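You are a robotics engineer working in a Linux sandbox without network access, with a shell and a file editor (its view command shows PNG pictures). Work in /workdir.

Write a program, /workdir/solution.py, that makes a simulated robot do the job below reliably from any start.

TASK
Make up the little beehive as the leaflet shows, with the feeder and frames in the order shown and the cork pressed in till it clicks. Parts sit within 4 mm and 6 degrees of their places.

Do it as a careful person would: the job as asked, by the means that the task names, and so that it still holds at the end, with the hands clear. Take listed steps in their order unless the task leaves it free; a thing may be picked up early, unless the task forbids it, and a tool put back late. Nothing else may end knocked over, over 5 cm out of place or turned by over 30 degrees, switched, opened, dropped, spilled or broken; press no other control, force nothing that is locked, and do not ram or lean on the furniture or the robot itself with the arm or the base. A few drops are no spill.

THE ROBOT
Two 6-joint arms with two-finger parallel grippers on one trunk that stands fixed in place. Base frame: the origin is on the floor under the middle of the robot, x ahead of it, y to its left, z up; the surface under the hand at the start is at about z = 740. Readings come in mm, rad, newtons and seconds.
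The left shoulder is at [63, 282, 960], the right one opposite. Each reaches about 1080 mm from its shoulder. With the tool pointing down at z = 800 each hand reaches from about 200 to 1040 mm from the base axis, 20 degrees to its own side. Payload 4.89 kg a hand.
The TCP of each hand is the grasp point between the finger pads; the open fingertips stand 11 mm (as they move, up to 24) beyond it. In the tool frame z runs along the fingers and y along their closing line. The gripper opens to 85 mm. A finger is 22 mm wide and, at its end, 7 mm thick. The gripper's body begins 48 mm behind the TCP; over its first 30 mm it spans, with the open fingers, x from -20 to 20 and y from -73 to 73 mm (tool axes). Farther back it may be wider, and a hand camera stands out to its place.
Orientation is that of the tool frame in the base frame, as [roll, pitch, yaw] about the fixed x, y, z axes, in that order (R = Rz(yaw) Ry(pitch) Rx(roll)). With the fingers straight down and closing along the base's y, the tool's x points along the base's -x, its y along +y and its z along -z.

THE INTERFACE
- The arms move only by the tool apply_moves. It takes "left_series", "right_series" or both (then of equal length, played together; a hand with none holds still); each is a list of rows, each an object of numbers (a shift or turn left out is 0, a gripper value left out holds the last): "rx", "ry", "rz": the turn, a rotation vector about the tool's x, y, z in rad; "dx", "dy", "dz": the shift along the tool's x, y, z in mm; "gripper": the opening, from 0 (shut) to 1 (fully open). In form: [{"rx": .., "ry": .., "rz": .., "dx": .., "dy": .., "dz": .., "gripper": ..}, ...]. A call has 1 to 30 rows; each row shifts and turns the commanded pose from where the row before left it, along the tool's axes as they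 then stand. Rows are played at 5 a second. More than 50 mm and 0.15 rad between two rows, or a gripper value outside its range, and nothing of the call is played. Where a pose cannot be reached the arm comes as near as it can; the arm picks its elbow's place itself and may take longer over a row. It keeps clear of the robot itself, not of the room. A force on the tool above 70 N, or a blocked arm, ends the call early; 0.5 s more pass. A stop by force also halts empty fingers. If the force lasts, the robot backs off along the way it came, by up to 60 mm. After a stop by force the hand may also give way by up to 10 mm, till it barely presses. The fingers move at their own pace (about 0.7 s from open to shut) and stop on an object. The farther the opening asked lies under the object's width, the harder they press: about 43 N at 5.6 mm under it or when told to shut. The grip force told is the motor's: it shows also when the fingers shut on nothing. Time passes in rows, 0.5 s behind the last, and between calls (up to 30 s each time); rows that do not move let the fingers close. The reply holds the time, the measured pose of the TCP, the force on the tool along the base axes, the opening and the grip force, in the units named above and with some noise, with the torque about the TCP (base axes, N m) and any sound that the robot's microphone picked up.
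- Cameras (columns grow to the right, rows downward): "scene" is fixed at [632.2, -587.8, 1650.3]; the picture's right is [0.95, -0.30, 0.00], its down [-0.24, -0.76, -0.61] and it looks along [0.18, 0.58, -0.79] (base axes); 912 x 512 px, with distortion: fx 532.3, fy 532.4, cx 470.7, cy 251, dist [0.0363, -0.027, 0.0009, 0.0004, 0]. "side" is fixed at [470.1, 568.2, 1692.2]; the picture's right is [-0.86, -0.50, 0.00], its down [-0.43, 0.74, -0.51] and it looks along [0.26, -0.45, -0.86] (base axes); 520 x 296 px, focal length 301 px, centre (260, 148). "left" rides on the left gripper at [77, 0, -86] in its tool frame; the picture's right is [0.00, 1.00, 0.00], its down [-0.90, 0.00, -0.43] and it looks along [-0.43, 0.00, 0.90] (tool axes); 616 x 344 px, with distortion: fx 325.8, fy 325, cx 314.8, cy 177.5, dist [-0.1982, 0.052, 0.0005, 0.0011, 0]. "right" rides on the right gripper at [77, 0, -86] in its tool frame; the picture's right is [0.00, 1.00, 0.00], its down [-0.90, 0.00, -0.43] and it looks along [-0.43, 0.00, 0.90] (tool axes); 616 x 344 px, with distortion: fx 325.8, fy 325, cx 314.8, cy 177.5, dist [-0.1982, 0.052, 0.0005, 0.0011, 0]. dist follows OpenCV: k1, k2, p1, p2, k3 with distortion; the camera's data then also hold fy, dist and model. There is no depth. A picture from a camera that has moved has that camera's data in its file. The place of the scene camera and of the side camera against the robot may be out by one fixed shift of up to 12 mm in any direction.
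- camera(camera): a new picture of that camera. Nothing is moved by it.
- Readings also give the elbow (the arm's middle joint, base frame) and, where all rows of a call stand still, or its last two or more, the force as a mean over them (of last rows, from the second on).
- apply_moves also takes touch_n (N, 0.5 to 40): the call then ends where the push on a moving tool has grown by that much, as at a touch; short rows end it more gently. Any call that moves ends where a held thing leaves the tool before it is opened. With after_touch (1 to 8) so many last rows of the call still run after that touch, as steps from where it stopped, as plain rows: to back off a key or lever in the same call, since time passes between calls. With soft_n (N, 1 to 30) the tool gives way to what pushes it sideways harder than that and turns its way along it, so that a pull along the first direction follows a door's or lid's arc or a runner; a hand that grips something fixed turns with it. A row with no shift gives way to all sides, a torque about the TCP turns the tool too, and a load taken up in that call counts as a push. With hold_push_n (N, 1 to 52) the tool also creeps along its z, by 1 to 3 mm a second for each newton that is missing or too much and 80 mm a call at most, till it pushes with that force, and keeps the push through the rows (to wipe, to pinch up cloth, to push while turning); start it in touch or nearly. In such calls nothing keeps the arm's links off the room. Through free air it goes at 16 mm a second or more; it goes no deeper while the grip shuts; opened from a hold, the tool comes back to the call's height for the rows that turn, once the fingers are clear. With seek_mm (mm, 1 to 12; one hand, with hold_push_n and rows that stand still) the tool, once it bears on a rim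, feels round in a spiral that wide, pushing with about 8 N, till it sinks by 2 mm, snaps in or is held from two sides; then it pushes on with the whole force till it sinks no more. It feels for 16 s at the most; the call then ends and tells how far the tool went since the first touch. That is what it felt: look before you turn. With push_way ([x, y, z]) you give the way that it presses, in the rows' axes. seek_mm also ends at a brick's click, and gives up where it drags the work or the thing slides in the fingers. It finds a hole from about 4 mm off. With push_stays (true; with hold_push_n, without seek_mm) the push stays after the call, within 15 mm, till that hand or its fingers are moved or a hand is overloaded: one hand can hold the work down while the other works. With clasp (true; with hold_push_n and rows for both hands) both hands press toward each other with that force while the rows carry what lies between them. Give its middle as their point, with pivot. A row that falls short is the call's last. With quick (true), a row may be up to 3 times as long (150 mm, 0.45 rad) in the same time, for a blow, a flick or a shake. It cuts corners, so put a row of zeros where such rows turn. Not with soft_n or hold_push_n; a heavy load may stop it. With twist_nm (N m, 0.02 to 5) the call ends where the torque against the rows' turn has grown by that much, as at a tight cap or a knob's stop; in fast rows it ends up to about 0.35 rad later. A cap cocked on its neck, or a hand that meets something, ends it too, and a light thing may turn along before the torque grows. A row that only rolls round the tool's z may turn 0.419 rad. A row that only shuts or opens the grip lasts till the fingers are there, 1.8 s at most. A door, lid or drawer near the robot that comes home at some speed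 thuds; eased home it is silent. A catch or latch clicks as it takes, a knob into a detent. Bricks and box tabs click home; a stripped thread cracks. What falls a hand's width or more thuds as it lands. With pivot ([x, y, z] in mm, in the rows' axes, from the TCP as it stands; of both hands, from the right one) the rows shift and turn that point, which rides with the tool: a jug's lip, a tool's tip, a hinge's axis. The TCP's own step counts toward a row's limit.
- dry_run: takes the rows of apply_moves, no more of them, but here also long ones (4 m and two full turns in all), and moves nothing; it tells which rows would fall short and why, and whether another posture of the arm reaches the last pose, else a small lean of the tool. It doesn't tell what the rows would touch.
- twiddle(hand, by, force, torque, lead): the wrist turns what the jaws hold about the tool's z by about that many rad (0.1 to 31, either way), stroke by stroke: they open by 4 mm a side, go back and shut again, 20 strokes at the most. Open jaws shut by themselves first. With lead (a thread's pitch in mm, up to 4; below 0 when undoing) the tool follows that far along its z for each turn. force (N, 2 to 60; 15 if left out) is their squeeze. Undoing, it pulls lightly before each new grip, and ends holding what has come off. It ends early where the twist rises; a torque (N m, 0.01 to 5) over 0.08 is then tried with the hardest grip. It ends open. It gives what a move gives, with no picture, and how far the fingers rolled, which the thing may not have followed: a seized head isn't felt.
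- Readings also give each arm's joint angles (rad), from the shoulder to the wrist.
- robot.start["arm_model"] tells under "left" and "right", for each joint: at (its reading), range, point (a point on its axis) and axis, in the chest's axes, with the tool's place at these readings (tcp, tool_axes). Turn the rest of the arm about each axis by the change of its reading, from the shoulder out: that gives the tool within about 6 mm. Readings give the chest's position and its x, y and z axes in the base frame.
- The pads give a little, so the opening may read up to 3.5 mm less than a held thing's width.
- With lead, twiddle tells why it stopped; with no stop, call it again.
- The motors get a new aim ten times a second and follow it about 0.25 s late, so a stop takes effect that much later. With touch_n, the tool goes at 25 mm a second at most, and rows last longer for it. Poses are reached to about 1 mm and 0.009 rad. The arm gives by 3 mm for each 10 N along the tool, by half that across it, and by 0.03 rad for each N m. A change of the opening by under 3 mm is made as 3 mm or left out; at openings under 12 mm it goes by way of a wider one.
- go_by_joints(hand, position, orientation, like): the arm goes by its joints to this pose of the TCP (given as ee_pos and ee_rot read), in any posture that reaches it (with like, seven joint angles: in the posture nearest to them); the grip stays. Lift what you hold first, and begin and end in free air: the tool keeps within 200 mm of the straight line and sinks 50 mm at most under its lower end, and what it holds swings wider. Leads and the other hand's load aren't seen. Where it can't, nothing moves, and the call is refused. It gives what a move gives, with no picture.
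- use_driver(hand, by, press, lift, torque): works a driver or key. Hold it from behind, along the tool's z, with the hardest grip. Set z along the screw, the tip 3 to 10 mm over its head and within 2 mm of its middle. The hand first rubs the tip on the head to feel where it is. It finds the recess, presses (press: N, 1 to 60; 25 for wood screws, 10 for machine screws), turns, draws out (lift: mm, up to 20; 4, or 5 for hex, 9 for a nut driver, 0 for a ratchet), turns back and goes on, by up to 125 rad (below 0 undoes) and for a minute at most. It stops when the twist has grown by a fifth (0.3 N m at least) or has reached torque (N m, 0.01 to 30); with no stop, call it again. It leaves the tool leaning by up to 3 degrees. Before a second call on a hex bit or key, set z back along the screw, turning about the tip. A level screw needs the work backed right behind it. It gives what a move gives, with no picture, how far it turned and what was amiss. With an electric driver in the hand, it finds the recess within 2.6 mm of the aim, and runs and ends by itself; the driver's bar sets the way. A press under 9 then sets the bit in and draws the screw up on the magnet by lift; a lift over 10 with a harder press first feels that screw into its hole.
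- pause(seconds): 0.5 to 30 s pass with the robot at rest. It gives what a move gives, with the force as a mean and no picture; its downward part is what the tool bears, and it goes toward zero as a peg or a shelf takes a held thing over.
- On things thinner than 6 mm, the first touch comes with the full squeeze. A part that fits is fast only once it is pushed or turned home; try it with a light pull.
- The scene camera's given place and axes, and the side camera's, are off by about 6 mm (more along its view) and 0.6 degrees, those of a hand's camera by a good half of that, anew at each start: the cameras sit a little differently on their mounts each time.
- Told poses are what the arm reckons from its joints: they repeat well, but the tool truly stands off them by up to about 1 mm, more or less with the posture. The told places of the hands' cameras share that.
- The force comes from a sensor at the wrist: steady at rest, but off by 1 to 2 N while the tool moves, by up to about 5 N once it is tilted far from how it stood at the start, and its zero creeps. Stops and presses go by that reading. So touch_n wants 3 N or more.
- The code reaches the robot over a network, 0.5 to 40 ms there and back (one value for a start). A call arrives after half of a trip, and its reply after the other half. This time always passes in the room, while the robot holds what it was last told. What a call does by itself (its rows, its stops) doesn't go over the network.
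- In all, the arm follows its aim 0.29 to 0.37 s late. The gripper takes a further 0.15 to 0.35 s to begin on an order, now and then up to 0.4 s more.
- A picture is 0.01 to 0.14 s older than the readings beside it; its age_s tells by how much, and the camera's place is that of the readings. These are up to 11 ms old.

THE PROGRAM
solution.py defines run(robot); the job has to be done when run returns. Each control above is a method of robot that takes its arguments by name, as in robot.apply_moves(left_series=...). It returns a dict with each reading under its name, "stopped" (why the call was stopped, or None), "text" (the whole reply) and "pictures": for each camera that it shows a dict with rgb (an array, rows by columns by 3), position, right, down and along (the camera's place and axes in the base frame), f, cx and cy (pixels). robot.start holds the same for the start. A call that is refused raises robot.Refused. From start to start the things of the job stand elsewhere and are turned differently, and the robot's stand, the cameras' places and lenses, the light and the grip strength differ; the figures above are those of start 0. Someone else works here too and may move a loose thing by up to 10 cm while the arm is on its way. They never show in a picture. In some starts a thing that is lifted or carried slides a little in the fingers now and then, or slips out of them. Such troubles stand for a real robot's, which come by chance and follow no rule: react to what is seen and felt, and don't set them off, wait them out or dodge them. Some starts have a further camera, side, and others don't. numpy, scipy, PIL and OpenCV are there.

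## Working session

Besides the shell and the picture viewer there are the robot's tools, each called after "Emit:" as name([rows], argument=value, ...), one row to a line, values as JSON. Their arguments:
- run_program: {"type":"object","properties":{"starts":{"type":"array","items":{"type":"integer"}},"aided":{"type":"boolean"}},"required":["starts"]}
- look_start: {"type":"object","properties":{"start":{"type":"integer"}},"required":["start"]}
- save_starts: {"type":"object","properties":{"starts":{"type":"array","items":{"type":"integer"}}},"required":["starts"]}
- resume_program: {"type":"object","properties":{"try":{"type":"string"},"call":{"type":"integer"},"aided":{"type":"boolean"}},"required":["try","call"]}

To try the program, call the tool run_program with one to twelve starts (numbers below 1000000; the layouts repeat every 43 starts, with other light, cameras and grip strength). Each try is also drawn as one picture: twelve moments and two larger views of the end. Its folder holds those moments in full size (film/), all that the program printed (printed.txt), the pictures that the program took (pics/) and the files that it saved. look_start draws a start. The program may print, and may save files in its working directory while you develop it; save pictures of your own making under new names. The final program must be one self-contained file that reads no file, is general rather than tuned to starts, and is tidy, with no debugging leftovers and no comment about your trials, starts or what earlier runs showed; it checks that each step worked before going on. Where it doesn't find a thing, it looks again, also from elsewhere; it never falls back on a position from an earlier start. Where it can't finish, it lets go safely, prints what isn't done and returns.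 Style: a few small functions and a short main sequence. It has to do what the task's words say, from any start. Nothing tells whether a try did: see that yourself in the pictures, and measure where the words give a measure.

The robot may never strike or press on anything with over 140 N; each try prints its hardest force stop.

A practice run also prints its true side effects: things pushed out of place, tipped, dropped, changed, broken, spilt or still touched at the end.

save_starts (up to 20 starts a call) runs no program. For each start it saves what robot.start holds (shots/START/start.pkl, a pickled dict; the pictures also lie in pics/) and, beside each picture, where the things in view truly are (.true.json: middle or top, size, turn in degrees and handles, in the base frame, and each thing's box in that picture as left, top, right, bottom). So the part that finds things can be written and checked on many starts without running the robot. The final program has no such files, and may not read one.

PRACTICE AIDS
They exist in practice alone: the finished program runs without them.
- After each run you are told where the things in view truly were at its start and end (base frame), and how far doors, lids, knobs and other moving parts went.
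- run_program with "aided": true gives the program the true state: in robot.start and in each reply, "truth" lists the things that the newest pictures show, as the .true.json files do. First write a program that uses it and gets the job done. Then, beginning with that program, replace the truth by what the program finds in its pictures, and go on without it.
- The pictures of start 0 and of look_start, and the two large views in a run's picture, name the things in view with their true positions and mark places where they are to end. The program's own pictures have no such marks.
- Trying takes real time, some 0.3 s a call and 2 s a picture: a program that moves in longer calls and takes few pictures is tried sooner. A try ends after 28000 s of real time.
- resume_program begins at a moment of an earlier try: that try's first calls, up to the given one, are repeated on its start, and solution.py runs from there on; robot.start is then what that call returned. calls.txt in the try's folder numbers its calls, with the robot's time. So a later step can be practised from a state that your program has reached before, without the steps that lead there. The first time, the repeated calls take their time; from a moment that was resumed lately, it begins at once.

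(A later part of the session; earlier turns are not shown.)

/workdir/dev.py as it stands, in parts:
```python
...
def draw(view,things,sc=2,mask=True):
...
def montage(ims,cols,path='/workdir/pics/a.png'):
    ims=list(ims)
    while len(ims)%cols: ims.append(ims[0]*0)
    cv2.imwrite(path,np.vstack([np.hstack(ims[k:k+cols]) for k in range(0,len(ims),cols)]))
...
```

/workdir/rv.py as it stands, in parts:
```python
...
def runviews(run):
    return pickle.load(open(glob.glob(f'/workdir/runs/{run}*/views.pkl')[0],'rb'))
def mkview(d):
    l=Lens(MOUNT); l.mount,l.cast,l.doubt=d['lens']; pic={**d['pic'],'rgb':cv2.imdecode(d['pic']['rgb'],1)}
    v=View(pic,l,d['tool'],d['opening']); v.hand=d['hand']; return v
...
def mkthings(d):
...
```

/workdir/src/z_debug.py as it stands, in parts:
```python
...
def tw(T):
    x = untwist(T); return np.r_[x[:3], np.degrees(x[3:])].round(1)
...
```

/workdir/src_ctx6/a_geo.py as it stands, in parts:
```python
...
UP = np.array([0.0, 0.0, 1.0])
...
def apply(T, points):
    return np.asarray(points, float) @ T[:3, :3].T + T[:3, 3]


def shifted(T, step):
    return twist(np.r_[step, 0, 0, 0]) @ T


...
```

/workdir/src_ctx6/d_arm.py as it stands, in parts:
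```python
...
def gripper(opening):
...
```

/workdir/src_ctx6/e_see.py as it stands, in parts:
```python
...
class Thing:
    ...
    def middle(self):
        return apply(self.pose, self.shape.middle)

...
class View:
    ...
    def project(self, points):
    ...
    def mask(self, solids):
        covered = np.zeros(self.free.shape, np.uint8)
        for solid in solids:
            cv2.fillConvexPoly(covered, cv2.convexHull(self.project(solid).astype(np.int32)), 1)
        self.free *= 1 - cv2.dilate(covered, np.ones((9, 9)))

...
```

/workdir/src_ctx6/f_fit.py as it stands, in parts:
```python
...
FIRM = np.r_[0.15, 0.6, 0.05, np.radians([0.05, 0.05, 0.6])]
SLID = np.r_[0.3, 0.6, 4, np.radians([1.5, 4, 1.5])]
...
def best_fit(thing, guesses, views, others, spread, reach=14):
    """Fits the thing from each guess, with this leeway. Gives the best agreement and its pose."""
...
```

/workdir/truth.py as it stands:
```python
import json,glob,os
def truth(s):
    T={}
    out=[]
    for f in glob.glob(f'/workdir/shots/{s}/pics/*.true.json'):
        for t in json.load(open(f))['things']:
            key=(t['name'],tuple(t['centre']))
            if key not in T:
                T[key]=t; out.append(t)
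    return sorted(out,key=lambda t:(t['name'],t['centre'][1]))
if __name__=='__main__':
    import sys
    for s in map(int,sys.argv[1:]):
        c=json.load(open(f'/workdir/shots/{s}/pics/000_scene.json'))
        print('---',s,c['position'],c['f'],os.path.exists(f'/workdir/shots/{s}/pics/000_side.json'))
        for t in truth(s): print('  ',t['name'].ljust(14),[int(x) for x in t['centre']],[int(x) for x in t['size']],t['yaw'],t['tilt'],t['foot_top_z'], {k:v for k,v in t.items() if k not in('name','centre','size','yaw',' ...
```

```bash
cd /workdir && python rv.py 020_start79 1.3 2 77 78 78a 78r && awk -F'[][ ]' '$2>=262 && $2<=345' runs/020_start79/log.txt | cut -c1-200 | grep -vE "refind hive|align"
```

```text
[263 572s 916r]  load [83, 84] 0.72 d [ 0.2  0.2  0.  -0.  -0.  -0.1] err[ 3.4 -1.2  3.3] y0.5 t0.2/4 w 20.1
[267 578s 931r]   stop left row 8 : touch  [586.5, -120.7, 909.9] [0.0, 0.5, -1.8] 20.1
[267 578s 931r]  down [-0.   0.   7.9 -0.2 -0.1 -0.1]
[269 578s 932r]  load [85, 86] 0.75 d [ 0.  -0.2  0.  -0.   0.   0.1] err[ 2.8 -1.7  3.3] y0.3 t0.2/4 w 20.1
[272 581s 939r]  load [87, 88] 0.71 d [-0.2 -0.1 -0.  -0.  -0.  -0.2] err[ 2.9 -1.7  4. ] y1.0 t0.3/4 w 20.1
[276 588s 953r]   stop left row 6 : touch  [583.3, -120.5, 915.8] [0.5, 0.3, 0.5] 20.1
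[276 588s 953r]  down [-0.   0.  13.6  0.4 -0.4  0.1]
[278 588s 955r]  load [89, 90] 0.7 d [ 0.1  0.8 -0.4  3.6 -1.2  0.5] err[ 4.2 -4.3  3.8] y0.2 t3.3/5 w 20.1
[281 591s 963r]  load [91, 92] 0.7 d [ 1.6 -0.  -2.  -0.3 -2.7 -0.3] err[ 5.6 -5.1  7.1] y0.3 t3.2/7 w 20.1
[282 593s 969r]   stop left row 3 : touch  [587.9, -121.1, 917.8] [-1.6, 1.2, -1.1] 20.1
[282 593s 969r] STUCK something was in the way score 0.68 in ['seat', 'touch_down', 'settle', 'creep']
[282 593s 969r]  down [ 0.2  0.9 18.5 -0.4 -0.1  0.1]
[284 593s 970r]  load [93, 94] 0.72 d [ 0.1  0.5  0.   0.  -0.  -0.2] err[ 5.1 -4.1  7. ] y0.8 t0.5/9 w 20.1
[287 596s 978r]  load [95, 96] 0.71 d [ 0.1 -0.1  0.  -0.  -0.   0. ] err[ 4.8 -4.6  7.1] y1.2 t0.8/8 w 20.1
[291 602s 995r]   stop left row 5 : touch  [586.6, -120.2, 912.9] [0.4, -0.3, -1.6] 20.1
[291 602s 995r]  down [-0.3  0.5 13.5 -0.  -0.2  0.3]
[293 602s 996r]  load [97, 98] 0.76 d [-0.2 -0.1  2.3  2.  -0.3  1.1] err[ 3.3 -6.2  3.6] y-0.1 t1.9/8 w 20.1
[296 605s 1004r]  load [99, 100] 0.73 d [ 0.1  0.1  0.   0.  -0.  -0.5] err[ 4.5 -6.7  6.6] y1.0 t0.3/9 w 20.1
[300 612s 1017r]   stop left row 5 : touch  [586.8, -122.9, 915.1] [0.3, 0.8, -1.7] 20.1
[300 612s 1017r]  down [ 0.1  0.  13.4  0.1 -0.2 -0. ]
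[302 612s 1018r]  load [101, 102] 0.77 d [-1.2 -0.4  4.2 -0.   1.9  0.2] err[ 1.8 -6.3  2.1] y0.5 t2.0/8 w 20.1
[303 614s 1022r] STUCK the honey frame did not go in score 0.7 in ['do_step', 'advance', 'carry_out', 'seat']
[306 630s 1044r]  site [545. 183. 788.] up [0. 0. 1.]
[307 630s 1045r]  load [103] 0.88 d [-0.   0.1  0.  -0.  -0.   0.1] err[-5.6 -1.3  2.3] y0.2 t0.4/8 w 20.1
[312 638s 1057r]   stop left row 9 : touch  [542.9, 195.7, 855.6] [-0.5, 1.0, -1.0] 20.1
[312 638s 1057r]  down [0.4 0.3 5.5 0.1 0.1 0.2]
[315 647s 1069r] SURVEY
[332 672s 1102r]  spot honey frame 0.75 err[-0.1  0.4 -0.5] y0.4 t0.0/0
[332 672s 1102r] HUNT honey frame [545. 183. 788.] views from 112
```

View /workdir/pics/a.png

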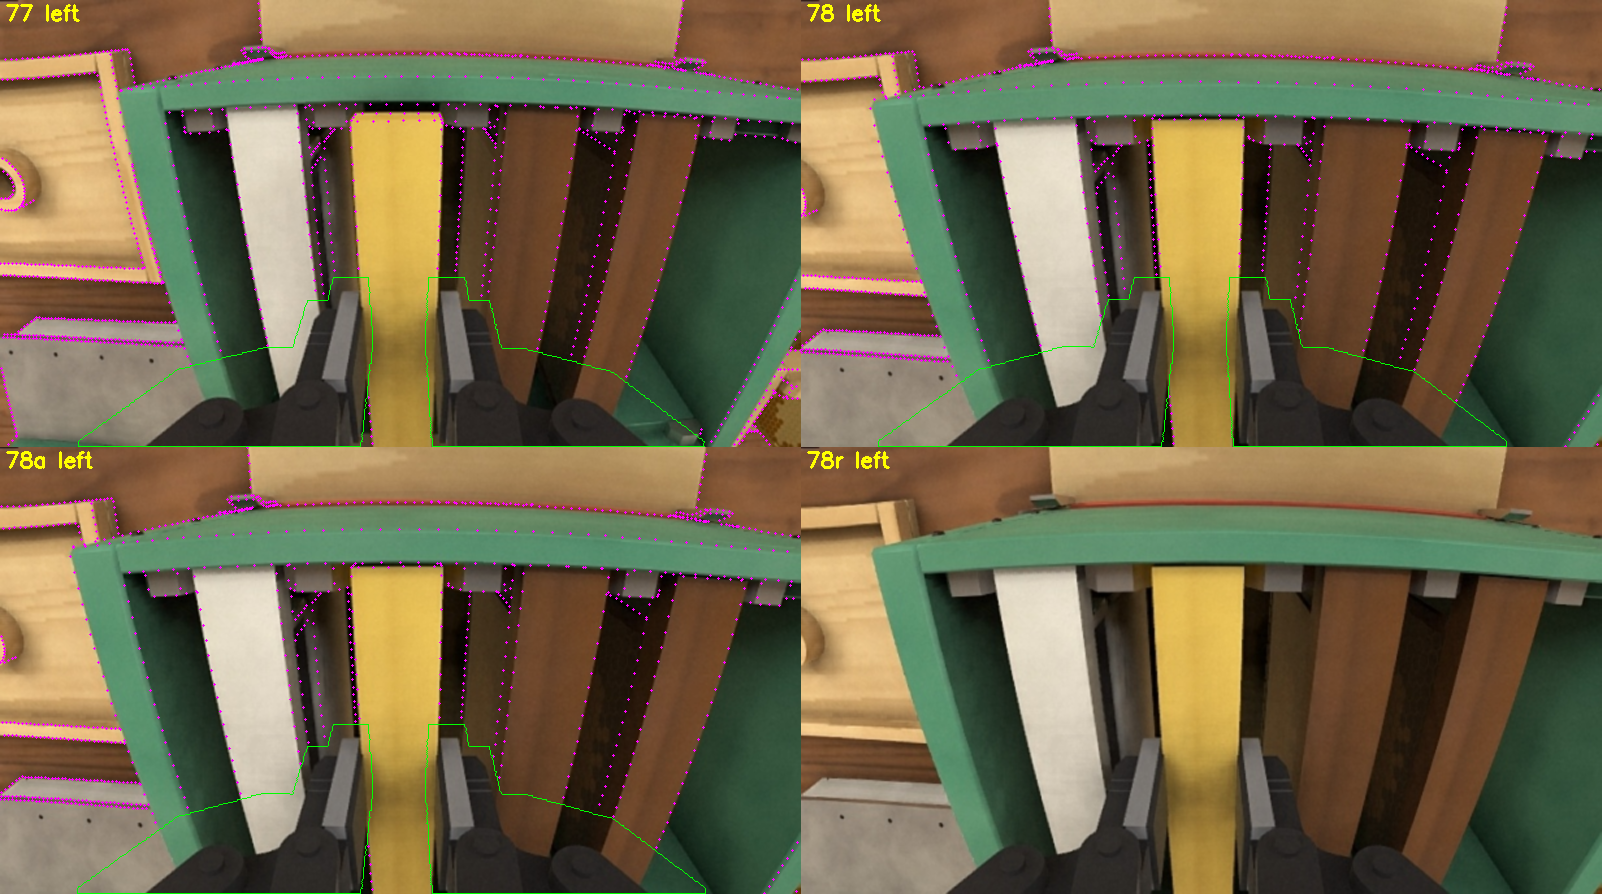

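```bash
cd /workdir && for s in 65 79; do echo == $s; grep -n "PICK feeder.*final" runs/020_start$s/log.txt | head -1 | cut -d: -f1 | while read n; do tail -n +$n runs/020_start$s/log.txt | awk '/ADDED feeder/{print; exit} {print}' | grep -vE "align" | cut -c1-170; done; done
```

```text
== 65
[253 631s 883r] PICK feeder left final  cost 2.3 lean 0 hold [  -0.   -14.    13.2 -127.3  127.3    0. ] lift [ 0.  0. 24.]
[256 638s 892r]  refind feeder [85] 0.89 moved 0.5 err[-0.8 -0.6  1.8] y0.4 t0.3/0
[258 642s 898r]  refind feeder [86] 0.88 moved 0.3 err[-0.5 -0.5  1.8] y0.4 t0.3/0
[265 652s 910r]  load [87] 0.81 d [-0.  -0.2  0.   0.   0.  -0. ] err[0.1 0.2 1.7] y0.4 t0.4/0 w 20.0
[266 659s 920r]  site [632. -78. 845.] up [-0.  0.  1.]
[267 659s 921r]  load [88] 0.86 d [-0.1 -0.1  0.   0.   0.   0. ] err[-0.1  0.4  1.8] y-0.5 t0.0/1 w 20.0
[267 659s 921r]  refind hive [88] 0.73 moved 0.5 err[ 1.4  0.4 -0. ] y0.4 t0.0/0
[269 664s 932r]  load [89] 0.86 d [-0.4 -0.5 -0.   0.  -0.   0.1] err[-0.1 -1.7  6. ] y-0.1 t0.0/2 w 20.0
[269 664s 932r]  refind hive [89] 0.66 moved 0.2 err[ 1.5  0.2 -0. ] y0.3 t0.0/0
[273 671s 943r]   stop left row 8 : touch  [630.1, -64.3, 912.0] [-1.2, 1.0, -0.3] 20.0
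[273 671s 943r]  down [ 0.2  0.2  7.5  0.4  0.  -0.3]
[274 671s 944r]  load [90] 0.86 d [0.  0.2 0.1 0.  0.  0. ] err[ 0.  -0.8  5.9] y-0.0 t0.4/1 w 20.0
[274 671s 944r]  refind hive [90] 0.64 moved 0.2 err[ 1.8  0.1 -0. ] y0.3 t0.0/0
[276 678s 956r]  post True [ 601. -270. 1127.]
[278 678s 957r]  load [91, 92] 0.81 d [-0.6 -0.1  4.  -0.2  2.6 -0.1] err[-0.6  0.3  0.9] y-0.5 t3.0/2 w 20.0
[278 678s 958r]  refind hive [91, 92] 0.67 moved 0.4 err[ 1.5  0.3 -0. ] y0.3 t0.0/0
[280 682s 964r]   stop left row 5 : touch  [630.1, -63.8, 921.4] [-0.7, 0.5, -0.4] 20.0
[280 682s 964r]  down [ 0.  -0.5 12.8 -0.  -0.  -0.2]
[282 682s 965r]  load [93, 94] 0.79 d [-0.5 -0.1 -0.  -1.6  0.   0.1] err[1.8 1.3 0.3] y-0.0 t1.7/1 w 20.0
[282 682s 966r]  refind hive [93, 94] 0.67 moved 0.3 err[ 1.8  0.1 -0.1] y0.3 t0.0/0
[285 685s 972r]  load [95, 96] 0.81 d [ 0.2  0.  -0.  -0.   0.  -0.2] err[1.6 0.3 1.1] y-0.4 t0.1/2 w 20.0
[285 685s 972r]  refind hive [95, 96] 0.67 moved 0.3 err[ 1.6  0.2 -0.1] y0.3 t0.0/0
[288 691s 983r]   stop left row 11 : touch  [629.6, -62.8, 910.4] [1.1, 1.3, 0.4] 20.0
[288 691s 983r]  down [ 0.2  0.4  1.8 -0.3  0.  -0. ]
[290 691s 984r]  load [97, 98] 0.7 d [-0.  -0.1  0.   0.  -0.   0.2] err[1.5 1.2 1.2] y-0.0 t0.2/2 w 20.0
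[290 691s 984r]  refind hive [97, 98] 0.68 moved 0.2 err[ 1.8  0.  -0.1] y0.3 t0.1/0
[297 709s 1008r]  refind hive [99, 100] 0.71 moved 0.9 err[ 1.1  0.2 -0.1] y0.4 t0.1/0
[297 709s 1009r] VERIFY feeder True 0.82 [ 0.2 -0.1  0.   0.  -0.  -0.1] err[-0.  -0.2  0.3] y0.2 t0.1/0
[297 709s 1009r] ADDED feeder [-78.    0.2 152.   -0.    0.  179.8]
== 79
[129 318s 482r] PICK feeder right final  cost 2.3 lean 0 hold [  -0.   -14.    13.2 -127.3  127.3    0. ] lift [ 0.  0. 24.]
[132 327s 491r]  refind feeder [41] 0.85 moved 0.5 err[0.1 0.3 0. ] y0.0 t0.0/0
[134 330s 497r]  refind feeder [42] 0.82 moved 0.2 err[0.2 0.5 0. ] y-0.0 t0.0/0
[140 339s 509r]  load [43] 0.85 d [ 0.2  0.1 -2.2  0.7 -1.2 -0.1] err[ 0.6 -0.4  2.4] y0.0 t1.4/0 w 20.1
[141 345s 520r]  site [ 597. -158.  845.] up [-0.  0.  1.]
[142 345s 520r]  load [44] 0.82 d [ 0.1  0.   0.1  0.   0.  -0.2] err[ 2.2 -0.1  4.7] y0.3 t0.2/3 w 20.1
[142 345s 521r]  refind hive [44] 0.68 moved 0.1 err[ 0.6  0.4 -0. ] y0.5 t0.0/0
[144 350s 532r]  load [45] 0.85 d [-0.   0.2  0.  -0.   0.  -0.1] err[2.2 0.1 4.3] y-0.0 t0.4/3 w 20.1
[144 350s 532r]  refind hive [45] 0.65 moved 0.1 err[ 0.7  0.5 -0. ] y0.4 t0.0/0
[148 357s 544r]   stop right row 8 : touch  [584.1, -157.9, 911.9] [-0.3, -0.1, -0.7] 20.1
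[148 357s 544r]  down [-0.1  0.4  8.1  0.3  0.  -0.1]
[149 357s 545r]  load [46] 0.84 d [-0.2 -0.2 -0.  -0.   0.   0. ] err[ 2.1 -0.1  4.6] y0.4 t0.3/3 w 20.1
[149 357s 545r]  refind hive [46] 0.65 moved 0.2 err[ 0.8  0.3 -0. ] y0.3 t0.0/0
[151 363s 559r]  post True [ 439.   89. 1126.]
[153 363s 561r]  load [47, 48] 0.82 d [-0.8  0.4  3.6  0.8  3.1  0. ] err[ 0.4 -0.1  0.1] y0.4 t3.5/3 w 20.1
[153 363s 561r]  refind hive [47, 48] 0.7 moved 0.3 err[ 0.5  0.5 -0. ] y0.4 t0.0/0
[157 369s 574r]   stop right row 6 : touch  [583.5, -158.3, 919.3] [-1.7, 0.0, -0.9] 20.1
[157 369s 574r]  down [ 0.2 -0.2 11.9  0.3 -0.2 -0.2]
[159 369s 576r]  load [49, 50] 0.83 d [ 0.  -0.4 -0.  -0.   0.  -0.1] err[-0.6 -0.7  0.4] y0.4 t0.3/1 w 20.1
[159 369s 577r]  refind hive [49, 50] 0.7 moved 0.2 err[ 0.6  0.4 -0. ] y0.4 t0.0/0
[162 372s 584r]  load [51, 52] 0.84 d [-0.1  0.2 -0.   0.   0.   0.1] err[ 0.3 -0.8 -0. ] y0.3 t0.3/1 w 20.1
[162 372s 585r]  refind hive [51, 52] 0.69 moved 0.1 err[ 0.6  0.4 -0. ] y0.5 t0.0/0
[166 380s 599r]   stop right row 10 : touch  [581.7, -157.6, 908.1] [0.5, 0.0, 1.0] 20.1
[166 380s 599r]  down [-0.3 -0.   0.6 -0.1 -0.2 -0.2]
[168 380s 600r]  load [53, 54] 0.78 d [ 0.   0.1 -0.   0.  -0.   0. ] err[ 0.3 -0.7  0.1] y0.3 t0.2/1 w 20.1
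[168 380s 601r]  refind hive [53, 54] 0.68 moved 0.3 err[ 0.5  0.7 -0. ] y0.5 t0.0/0
[175 396s 622r]  refind hive [55, 56] 0.71 moved 0.2 err[ 0.8  0.5 -0. ] y0.5 t0.0/0
[175 396s 623r] VERIFY feeder True 0.75 [-0.3 -0.6 -0.  -0.  -0.  -0.2] err[0.6 0.4 0.4] y0.4 t0.0/0
[175 396s 623r] ADDED feeder [ 74.8  -0.6 152.    0.   -0.   -0.1]
```

```bash
cd /workdir && cat dev.py | head -60; cat t17.py t18.py t33.py | head -90
```

```text
import pickle,sys,glob,time
for _f in sorted(glob.glob('/workdir/src/[a-y]_*.py')): exec(compile(open(_f).read(),_f,'exec'))
SH={'hive floor':(FLOOR,(0,-16.75,26)),'hive body':(BODY,(0,0,57.5)),'crown board':(CROWN,(0,0,11.5)),'hive roof':(ROOF,(0,0,42)),'entrance bar':(BAR,(0,0,8)),'cork stopper':(CORK,(0,0,13.3)),'honey frame':(HONEY,(0,0,-48.5)),'brood frame':(BROOD,(0,0,-48.5)),'frame feeder':(FEEDER,(0,0,-47.5)),'frame holder':(HOLDER,(0,0,53.5)),'hive leaflet':(LEAFLET,(0,96,132))}
RUN9=(0,2,5,9,12,19,26,27,36,38,41,60)
def true_things(truth):
    truth=[dict(t,name='hive leaflet') if 'leaflet' in t['name'] else t for t in truth]
    out=[]
    for t in truth:
        if t['name'] in SH:
            s,c=SH[t['name']]; T=pose(t['centre'],rz=t['yaw'])@pose(-np.array(c))
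            if ('frame' not in t['name'] or 'holder' in t['name']) and abs(T[2,3]-740)<3: T[2,3]=740
            th=Thing(t['name'],s,T); th.t=t; out.append(th)
    return out
def load9(s):
    D=pickle.load(open(f'/workdir/runs/009_start{s}/views.pkl','rb'))
    lens={h:Lens(MOUNT) for h in SIDE}
    V=[View(d['pic'],lens[d['hand']],d['tool'],d['opening']) for d in D]
    for v,d in zip(V,D): v.rgb=d['pic']['rgb']; v.hand=d['hand']
    return V,lens,list({(t['name'],tuple(t['centre'])):t for d in D for t in d['truth']}.values())
def draw(view,things,sc=2,mask=True):
    rgb=np.clip(np.exp(view.image)-25,0,255).astype(np.uint8)
    im=cv2.resize(rgb[:,:,::-1],None,fx=sc,fy=sc,interpolation=cv2.INTER_CUBIC)
    things=[t for t in things if t.pose is not None]
    for th in things:
        e=th.shape.seen_edges(apply(inv(th.pose),view.pose[:3,3])); P=apply(th.pose,e[:,0])
        P=P[view.shows(P,[o for o in things if o is not th])]
        for u in view.project(P): cv2.circle(im,tuple(((u+.5)*sc-.5).round().astype(int).tolist()),1 if sc>1.2 else 0,(255,0,255),-1)
    if mask:
        c,_=cv2.findContours(cv2.resize((view.free<.5).astype(np.uint8),None,fx=sc,fy=sc),cv2.RETR_LIST,cv2.CHAIN_APPROX_SIMPLE); cv2.drawContours(im,c,-1,(0,255,0),1)
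    return im
def montage(ims,cols,path='/workdir/pics/a.png'):
    ims=list(ims)
    while len(ims)%cols: ims.append(ims[0]*0)
    cv2.imwrite(path,np.vstack([np.hstack(ims[k:k+cols]) for k in range(0,len(ims),cols)]))
def tw(T):
    x=untwist(T); return np.r_[x[:3],np.degrees(x[3:])].round(2)
np.set_printoptions(suppress=True,linewidth=200)
def load9c(s):
    V,lens,tr=load9(s); cal,ps=pickle.load(open('/workdir/cal9.pkl','rb'))[s]
    for h in lens: lens[h].mount=cal[h]
    th=true_things(tr)
    for t in th:
        for n,T in ps:
            if n==t.name: t.pose=T
    return V,lens,th
from truth import truth
def layout(s):
    tr=truth(s)
    if not any(t['name']=='frame holder' for t in tr):
        b=[t for t in tr if t['name']=='brood frame']; c=np.mean([t['centre'] for t in b],0)
        tr.append(dict(name='frame holder',centre=[c[0],c[1],793.5],yaw=b[0]['yaw'],tilt=0))
    th=true_things(tr)
    for t in th:
        if t.t['tilt']:
            c=[pose(t.t['centre'],ry=sg*t.t['tilt'],rz=t.t['yaw']+k)@pose(-t.shape.middle) for k in(0,180) for sg in(1,)] if t.t['tilt']>45 else [pose(t.t['centre'],rx=sg*t.t['tilt'],rz=t.t['yaw'])@pose(-t.shape.middle) for sg in(1,-1)]
            t.alt=c; t.pose=max(c,key=lambda T:gap(t.shape,T,[o for o in th if o is not t]))
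    return th
COL={'pine':(120,190,230),'steel':(160,160,160),'red':(40,40,220),'green':(90,160,60),'white':(240,240,240),'grey':(170,170,170),'brown':(40,70,110),'yellow':(40,220,240),'comb':(40,140,160),'cork':(70,130,190),'black':(30,30,30)}
def topview(things,centre,half=260,sc=1.15,label=''):
    n=int(2*half*sc); im=np.full((n,n,3),70,np.uint8); px=lambda P:np.c_[(centre[1]+half-P[:,1])*sc,(centre[0]+half-P[:,0])*sc].astype(np.int32)
from rv import *
N={'entrance bar':'entrance bar','body':'hive body','feeder':'frame feeder','brood frame':'brood frame','honey frame':'honey frame','crown board':'crown board','cork':'cork stopper','roof':'hive roof'}
for run in sys.argv[1:]:
    D=runviews(run); last=None; print('==',run)
    for d in D:
        for n,T,hold in d['things']:
            if hold is None: continue
            tool=T@hold
            if norm(tool[:3,3]-d['tool'][:3,3])>3: continue
            c=apply(T,SH[N[n]][1]); ts=[t for t in d['truth'] or [] if t['name']==N[n]]
            if not ts: continue
            t=min(ts,key=lambda t:norm(c-t['centre'])); p=apply(inv(d['tool']),t['centre']); 
            tl=angle(d['tool'][:3,2],-UP)
            if last and last[0]==n and d['n']-last[2]<4:
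                dd=p-last[1]
                if norm(dd)>0.9: print(d['n'],n,'slide',dd.round(1),'tilt',last[3],'->',t['tilt'],'toollean',round(last[4]),round(tl), 'nth',k+1)
                k+=1
            else: k=0
            last=(n,p,d['n'],t['tilt'],tl)
# in-hand fits from the planned hold, for every recorded in-hand view
from rv import *
N={'entrance bar':'entrance bar','body':'hive body','feeder':'frame feeder','brood frame':'brood frame','honey frame':'honey frame','crown board':'crown board','cork':'cork stopper','roof':'hive roof'}
def carries(run):
    D=runviews(run); out=[]; last=None
    for d in D:
        for n,T,hold in d['things']:
            if hold is None or norm((T@hold)[:3,3]-d['tool'][:3,3])>3: continue
            c=apply(T,SH[N[n]][1]); ts=[t for t in d['truth'] or [] if t['name']==N[n]]
            if not ts: continue
            t=min(ts,key=lambda t:norm(c-t['centre']))
            if not(last and last[0]==n and d['n']-last[1]<3): out.append((n,hold,[]))
            out[-1][2].append((d,t)); last=(n,d['n'])
    return out
if __name__=='__main__':
  for run in sys.argv[1:]:
    print('==',run)
    for n,hold,L in carries(run):
        for d,t in L[:3]:
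            v=mkview(d); p=Thing(n,SHN[n],d['tool']@inv(hold)); p.hold=hold
            e=lambda T:(apply(inv(d['tool']),apply(T,SH[N[n]][1]))-apply(inv(d['tool']),t['centre'])).round(1)
            f=best_fit(p,[p.pose],[v],[],FIRM,12); s=best_fit(p,[p.pivot@pose((0,0,z))@inv(p.pivot)@p.pose for z in (0,10)],[v],[],SLID,30)
            print(d['n'],n[:6],'plan',e(p.pose),'| firm %.2f'%f[0],e(f[1]),'| slid %.2f r%.2f'%(s[0],s[0]/f[0]),e(s[1]),tw(inv(p.pivot)@s[1]@inv(p.pose)@p.pivot)[[2,3,4]].round(1),'tilt',round(angle(p.pose[:3,2],UP)),round(angle(s[1][:3,2],UP)),t['tilt'])
from rv import *
import re
rng=np.random.default_rng(0)
for run in sys.argv[1:]:
    D=runviews(run); L=open(f'runs/{run}/log.txt').read()
    for m in list(re.finditer(r'refind hive \[(\d+)(?:, (\d+))?\]',L))[::2]:
        ns=[int(x) for x in m.groups() if x]; th=mkthings(D[ns[0]]); hive=th[0]; hive.shaded=True; V=[mkview(D[n]) for n in ns]
        load=[t for t in th if t.hold is not None]
        if load and len(V)>1: V[1].mask(apply(D[ns[0]]['tool'],s) for s in gripper(round(D[ns[0]]['opening'])).solids['black'])
        h=copy(hive); s,T=best_fit(h,[h.pose],V,th[1:],SNUG); moved=refind(h,V,th[1:])
        out=[]
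        for k in range(2):
            g=copy(hive); a=rng.random()*6.28; d=rng.uniform(15,100); g.pose=turned(g.shape,shifted(g.pose,(d*np.cos(a),d*np.sin(a),0)),pose(rz=rng.uniform(-15,15)))
            s2=best_fit(g,[g.pose],V,[t for t in load],SNUG)[0]
            try: refind(g,V,load); r=round(misfit(g.shape,g.pose,h.pose),1)
            except Stuck: r='stuck'
            out.append((round(d),round(float(s2),2),r))
        print(run[-2:],ns,load[0].name if load else '-',round(s,2),'moved',round(moved,1),out,flush=True)
```

```bash
cd /workdir && cat > t35.py <<'E'
from rv import *
D=runviews('020_start79')
hold0=[h for n,T,h in D[77]['things'] if h is not None][0]
ims=[]
for ns in ([77],[78],[79,80],[83,84],[91,92],[99,100]):
    d=D[ns[0]]; th=mkthings(d); p=[t for t in th if t.hold is not None][0]; V=[mkview(D[n]) for n in ns]
    if len(V)>1: V[1].mask(apply(d['tool'],s) for s in gripper(round(d['opening'])).solids['black'])
    cur=p.pose=d['tool']@inv(p.hold); true=d['tool']@inv(hold0)
    for others in ([],[th[0]]):
        a=best_fit(p,[cur],V,others,FIRM,12); b=best_fit(p,[true],V,others,FIRM,12); c=best_fit(p,[shifted(cur,-k*UP) for k in (0,10)],V,others,SLID,30)
        print(ns,len(others),'cur %.2f true %.2f slid %.2f'%(a[0],b[0],c[0]),tw(inv(true)@cur),tw(inv(true)@c[1]) if c[1] is not None else None)
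    if ns[0] in(79,91):
        for T in (cur,true):
            p.pose=T; im=draw(V[1],[p],3); u=V[1].project(p.middle[None]+[0,0,40])[0]*3; x,y=u.astype(int); ims.append(im[y-200:y+200,x-300:x+300])
montage(ims,2)
E
python t35.py
```

```text
[77] 0 cur 0.84 true 0.84 slid 0.87 [ 0. -0.  0. -0. -0.  0.] [ 0.04  0.13  0.05 -0.14 -0.12 -0.07]
[77] 1 cur 0.85 true 0.85 slid 0.84 [ 0. -0.  0. -0. -0.  0.] [-0.06  0.1  -0.75  0.77 -0.11 -0.17]
[78] 0 cur 0.72 true 0.75 slid 0.85 [ 0.13  0.23  0.   -0.02 -0.02  0.  ] [ 0.57  0.04  3.6  -3.01  0.54  0.4 ]
[78] 1 cur 0.80 true 0.84 slid 0.87 [ 0.13  0.23  0.   -0.02 -0.02  0.  ] [ 0.18  0.33  0.88  0.13 -0.1   0.01]
[79, 80] 0 cur 0.68 true 0.66 slid 0.72 [ 0.61  0.06  3.9  -3.42  0.45  0.47] [ 0.97  1.19  5.83 -5.43  0.84  0.47]
[79, 80] 1 cur 0.80 true 0.83 slid 0.83 [ 0.61  0.06  3.9  -3.42  0.45  0.47] [ 0.37  0.09  1.05 -0.57  0.2  -0.11]
[83, 84] 0 cur 0.70 true 0.74 slid 0.72 [ 0.62  0.38  3.59 -3.14  2.88  0.24] [ 1.    1.44  6.21 -5.94  3.39  0.4 ]
[83, 84] 1 cur 0.82 true 0.84 slid 0.83 [ 0.62  0.38  3.59 -3.14  2.88  0.24] [ 0.21  0.01 -0.15  0.52  2.23 -0.2 ]
[91, 92] 0 cur 0.62 true 0.67 slid 0.69 [ 0.68  0.29  4.29 -4.3   6.52 -0.02] [-0.14 -0.12 -0.75  1.02  8.52 -0.35]
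[91, 92] 1 cur 0.76 true 0.84 slid 0.79 [ 0.68  0.29  4.29 -4.3   6.52 -0.02] [-0.11 -0.13 -0.42  0.57  6.3  -0.37]
[99, 100] 0 cur 0.72 true 0.53 slid 0.74 [ 0.68  1.46  4.62 -7.23  8.31 -0.67] [ 0.7   1.5   3.92 -9.35  8.18 -0.18]
[99, 100] 1 cur 0.79 true 0.56 slid 0.83 [ 0.68  1.46  4.62 -7.23  8.31 -0.67] [ 0.15  0.89 -0.1  -4.9   8.15 -0.48]
```

View /workdir/pics/a.png

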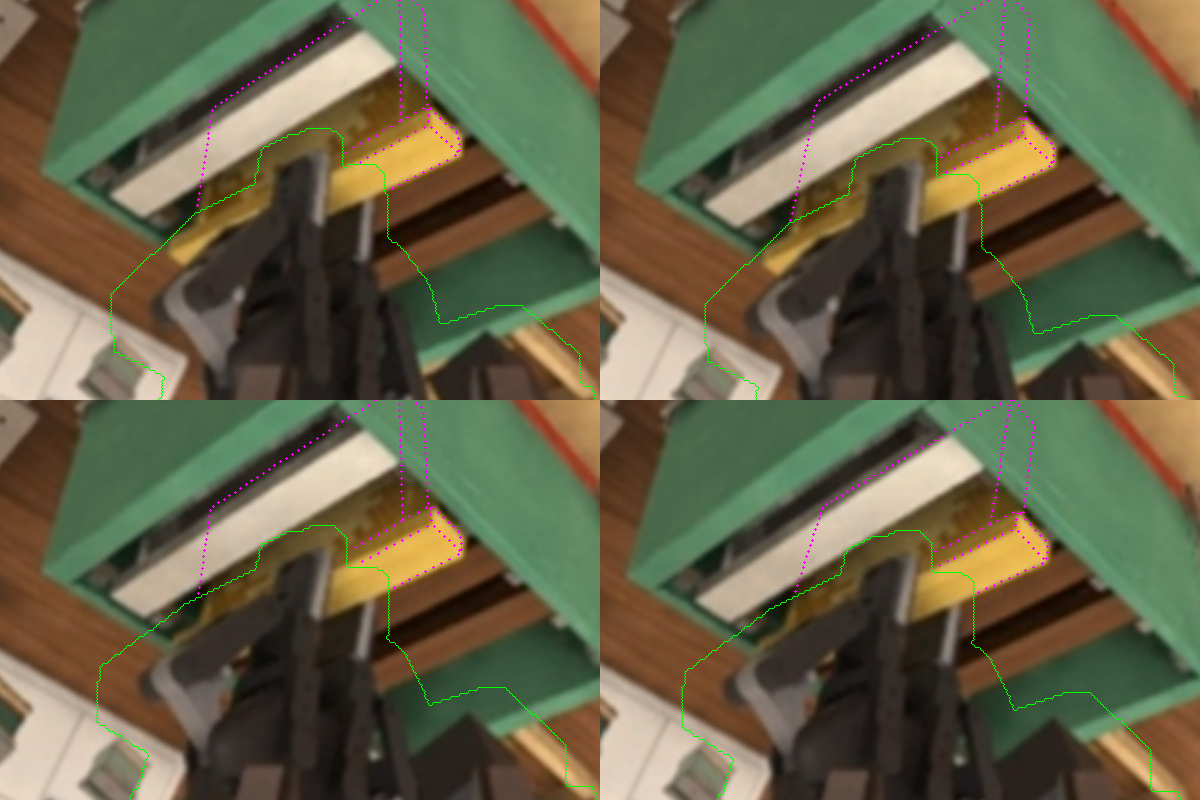

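```bash
cd /workdir && grep -n "PICK\|STUCK\|HUNT\|hunted\|inspect\|SURVEY" runs/020_start65/log.txt | head -24 | cut -c1-200; echo; sed -n '/PICK feeder/,/STUCK/p' runs/020_start65/log.txt | head -24 | cut -c1-200
```

```text
1:[0 0s 0r] SURVEY
16:[34 100s 149r] PICK entrance bar right final  cost 2.4 lean 8 hold [-42.8   0.   28.2   0.  172.    0. ] lift [ 0.  0. 24.]
37:[64 167s 250r] PICK body left final  cost 0.4 lean 0 hold [ -0.   75.  107.4   0.  180.    0. ] lift [ 0.  0. 24.]
58:[96 233s 344r] PICK feeder left aside rough cost 13.0 lean 16 hold [  -4.2   -0.     9.6 -118.7  118.7  -16.7] lift [ 0.  0. 24.]
66:[122 296s 426r]  inspect feeder [38, 39, 40] 0.35 err[-37.4   5.   36.5] y0.1 t180.0/89 up [ 0.  0. -1.]
67:[122 296s 426r] STUCK the feeder did not stay as it was put score 0.35 in ['run', 'do_step', 'advance', 'carry_out']
68:[123 301s 432r] SURVEY
70:[140 328s 470r] HUNT feeder [633. 144. 787.] views from 49
71:[163 404s 576r]  inspect feeder [55, 56, 57] 0.72 err[-0.5 -0.1 -0. ] y3.9 t90.0/89 up [ 1.  0. -0.]
72:[163 404s 576r]  hunted feeder [670. 139. 751.] err[-0.5 -0.1 -0. ] y3.9 t90.0/89
74:[165 412s 586r] PICK feeder left aside rough cost 4.8 lean 0 hold [ 16.9 -73.   -5.  -69.3 -69.3  69.3] lift [ 0.  0. 24.]
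79:[178 437s 620r] STUCK the arm was stopped on its way score 0.79 in ['carry_out', 'set_aside', 'carry', 'travel']
80:[181 446s 631r] SURVEY
82:[198 473s 671r] HUNT feeder [670. 140. 881.] views from 69
83:[221 543s 760r]  inspect feeder [75, 76, 77] 0.69 err[-1.2 -0.1 -0. ] y59.0 t90.0/89 up [-1.  0.  0.]
84:[221 543s 760r]  hunted feeder [675. 137. 751.] err[-1.2 -0.1 -0. ] y59.0 t90.0/89
86:[222 550s 768r] PICK feeder left aside rough cost 4.8 lean 0 hold [-16.9  73.   -5.   69.3  69.3  69.3] lift [ 0.  0. 24.]
94:[253 631s 883r]  inspect feeder [82, 83, 84] 0.74 err[-1.2 -0.6  1.8] y0.4 t0.3/0 up [ 0.01 -0.    1.  ]
95:[253 631s 883r] PICK feeder left final  cost 2.3 lean 0 hold [  -0.   -14.    13.2 -127.3  127.3    0. ] lift [ 0.  0. 24.]
129:[297 709s 1009r] PICK brood frame left final  cost 1.5 lean 0 hold [   0.    14.    13.2 -127.3 -127.3   -0. ] lift [  0.   0. 112.]
146:[324 765s 1086r] PICK brood frame left final  cost 2.8 lean 10 hold [  0.   17.5  14.8 122.  122.  -10.7] lift [  0.   0. 112.]
163:[351 819s 1174r] PICK honey frame left final  cost 2.7 lean 0 hold [   0.    14.    13.2 -127.3 -127.3   -0. ] lift [  0.   0. 112.]
180:[379 883s 1279r] PICK honey frame left final  cost 2.7 lean 10 hold [  0.   17.5  14.8 122.  122.  -10.7] lift [  0.   0. 112.]
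197:[407 947s 1370r] PICK crown board right final  cost 0.7 lean 0 hold [ -0.    0.   29.9   0.  180.    0. ] lift [ 0.  0. 24.]

[96 233s 344r] PICK feeder left aside rough cost 13.0 lean 16 hold [  -4.2   -0.     9.6 -118.7  118.7  -16.7] lift [ 0.  0. 24.]
[99 242s 355r]  refind feeder [34] 0.69 moved 1.4 err[-0.2  0.  -0. ] y0.3 t0.0/0
[101 246s 359r]  refind feeder [35] 0.72 moved 0.5 err[-0.3  0.5 -0. ] y0.3 t0.0/0
[108 256s 371r]  load [36] 0.87 d [ 0.5  5.4 -5.1 18.3 -0.2  0.1] err[10.9  0.8  7. ] y0.3 t18.3/0 w 21.6
[109 263s 384r]  site [638. 140. 787.] up [0. 0. 1.]
[110 263s 384r]  load [37] 0.9 d [-0.2 -0.3  0.   0.  -0.  -0.1] err[11.5  0.7  3. ] y0.4 t0.3/15 w 21.2
[112 268s 392r]   stop left row 10 : touch  [639.4, 139.6, 843.5] [-0.5, 0.7, 0.8] 21.2
[112 268s 392r]  down [ 0.3 -0.2  4.8 -0.  -0.1 -0.1]
[122 296s 426r]  inspect feeder [38, 39, 40] 0.35 err[-37.4   5.   36.5] y0.1 t180.0/89 up [ 0.  0. -1.]
[122 296s 426r] STUCK the feeder did not stay as it was put score 0.35 in ['run', 'do_step', 'advance', 'carry_out']
[165 412s 586r] PICK feeder left aside rough cost 4.8 lean 0 hold [ 16.9 -73.   -5.  -69.3 -69.3  69.3] lift [ 0.  0. 24.]
[168 418s 593r]  refind feeder [58] 0.68 moved 1.7 err[-0.8  1.6 -0. ] y-61.6 t90.0/89
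[170 425s 601r]  refind feeder [59] 0.54 moved 0.4 err[-0.8  1.2  0. ] y0.5 t90.0/89
[177 435s 617r]  load [60] 0.79 d [ 1.3  2.2 -2.8  1.7  3.2 -0.7] err[-0.9 -1.9  5.8] y-68.9 t88.3/89 w 10.8
[178 437s 620r]   stop left row 7 : the held thing left the tool; the commanded pose is now the measured one  [713.7, 214.8, 891.1] [-0.3, 0.3, 0.7] 0.0
[178 437s 620r] STUCK the arm was stopped on its way score 0.79 in ['carry_out', 'set_aside', 'carry', 'travel']
[222 550s 768r] PICK feeder left aside rough cost 4.8 lean 0 hold [-16.9  73.   -5.   69.3  69.3  69.3] lift [ 0.  0. 24.]
[225 556s 775r]  refind feeder [78] 0.68 moved 0.3 err[-1.5 -0.  -0. ] y-32.0 t90.0/89
[227 562s 784r]  refind feeder [79] 0.54 moved 1.2 err[-0.9 -1.1 -0. ] y7.5 t90.0/89
[234 573s 797r]  load [80] 0.72 d [-0.7  0.3 -1.5  2.2  1.2 -0.3] err[ 0.2 -0.6  3. ] y-61.4 t89.8/88 w 11.2
[237 590s 826r]  site [686. 308. 787.] up [0. 0. 1.]
[238 590s 827r]  load [81] 0.73 d [ 0.2  0.2  0.  -0.   0.   0.3] err[ 0.3  2.8 -0.1] y-0.0 t0.6/2 w 10.8
[243 601s 846r]   stop left row 11 : touch  [763.0, 303.3, 829.3] [0.2, -5.3, 2.7] 10.8
[243 601s 846r]  down [-0.4  0.8  1.   0.1  0.5 -0.1]
```

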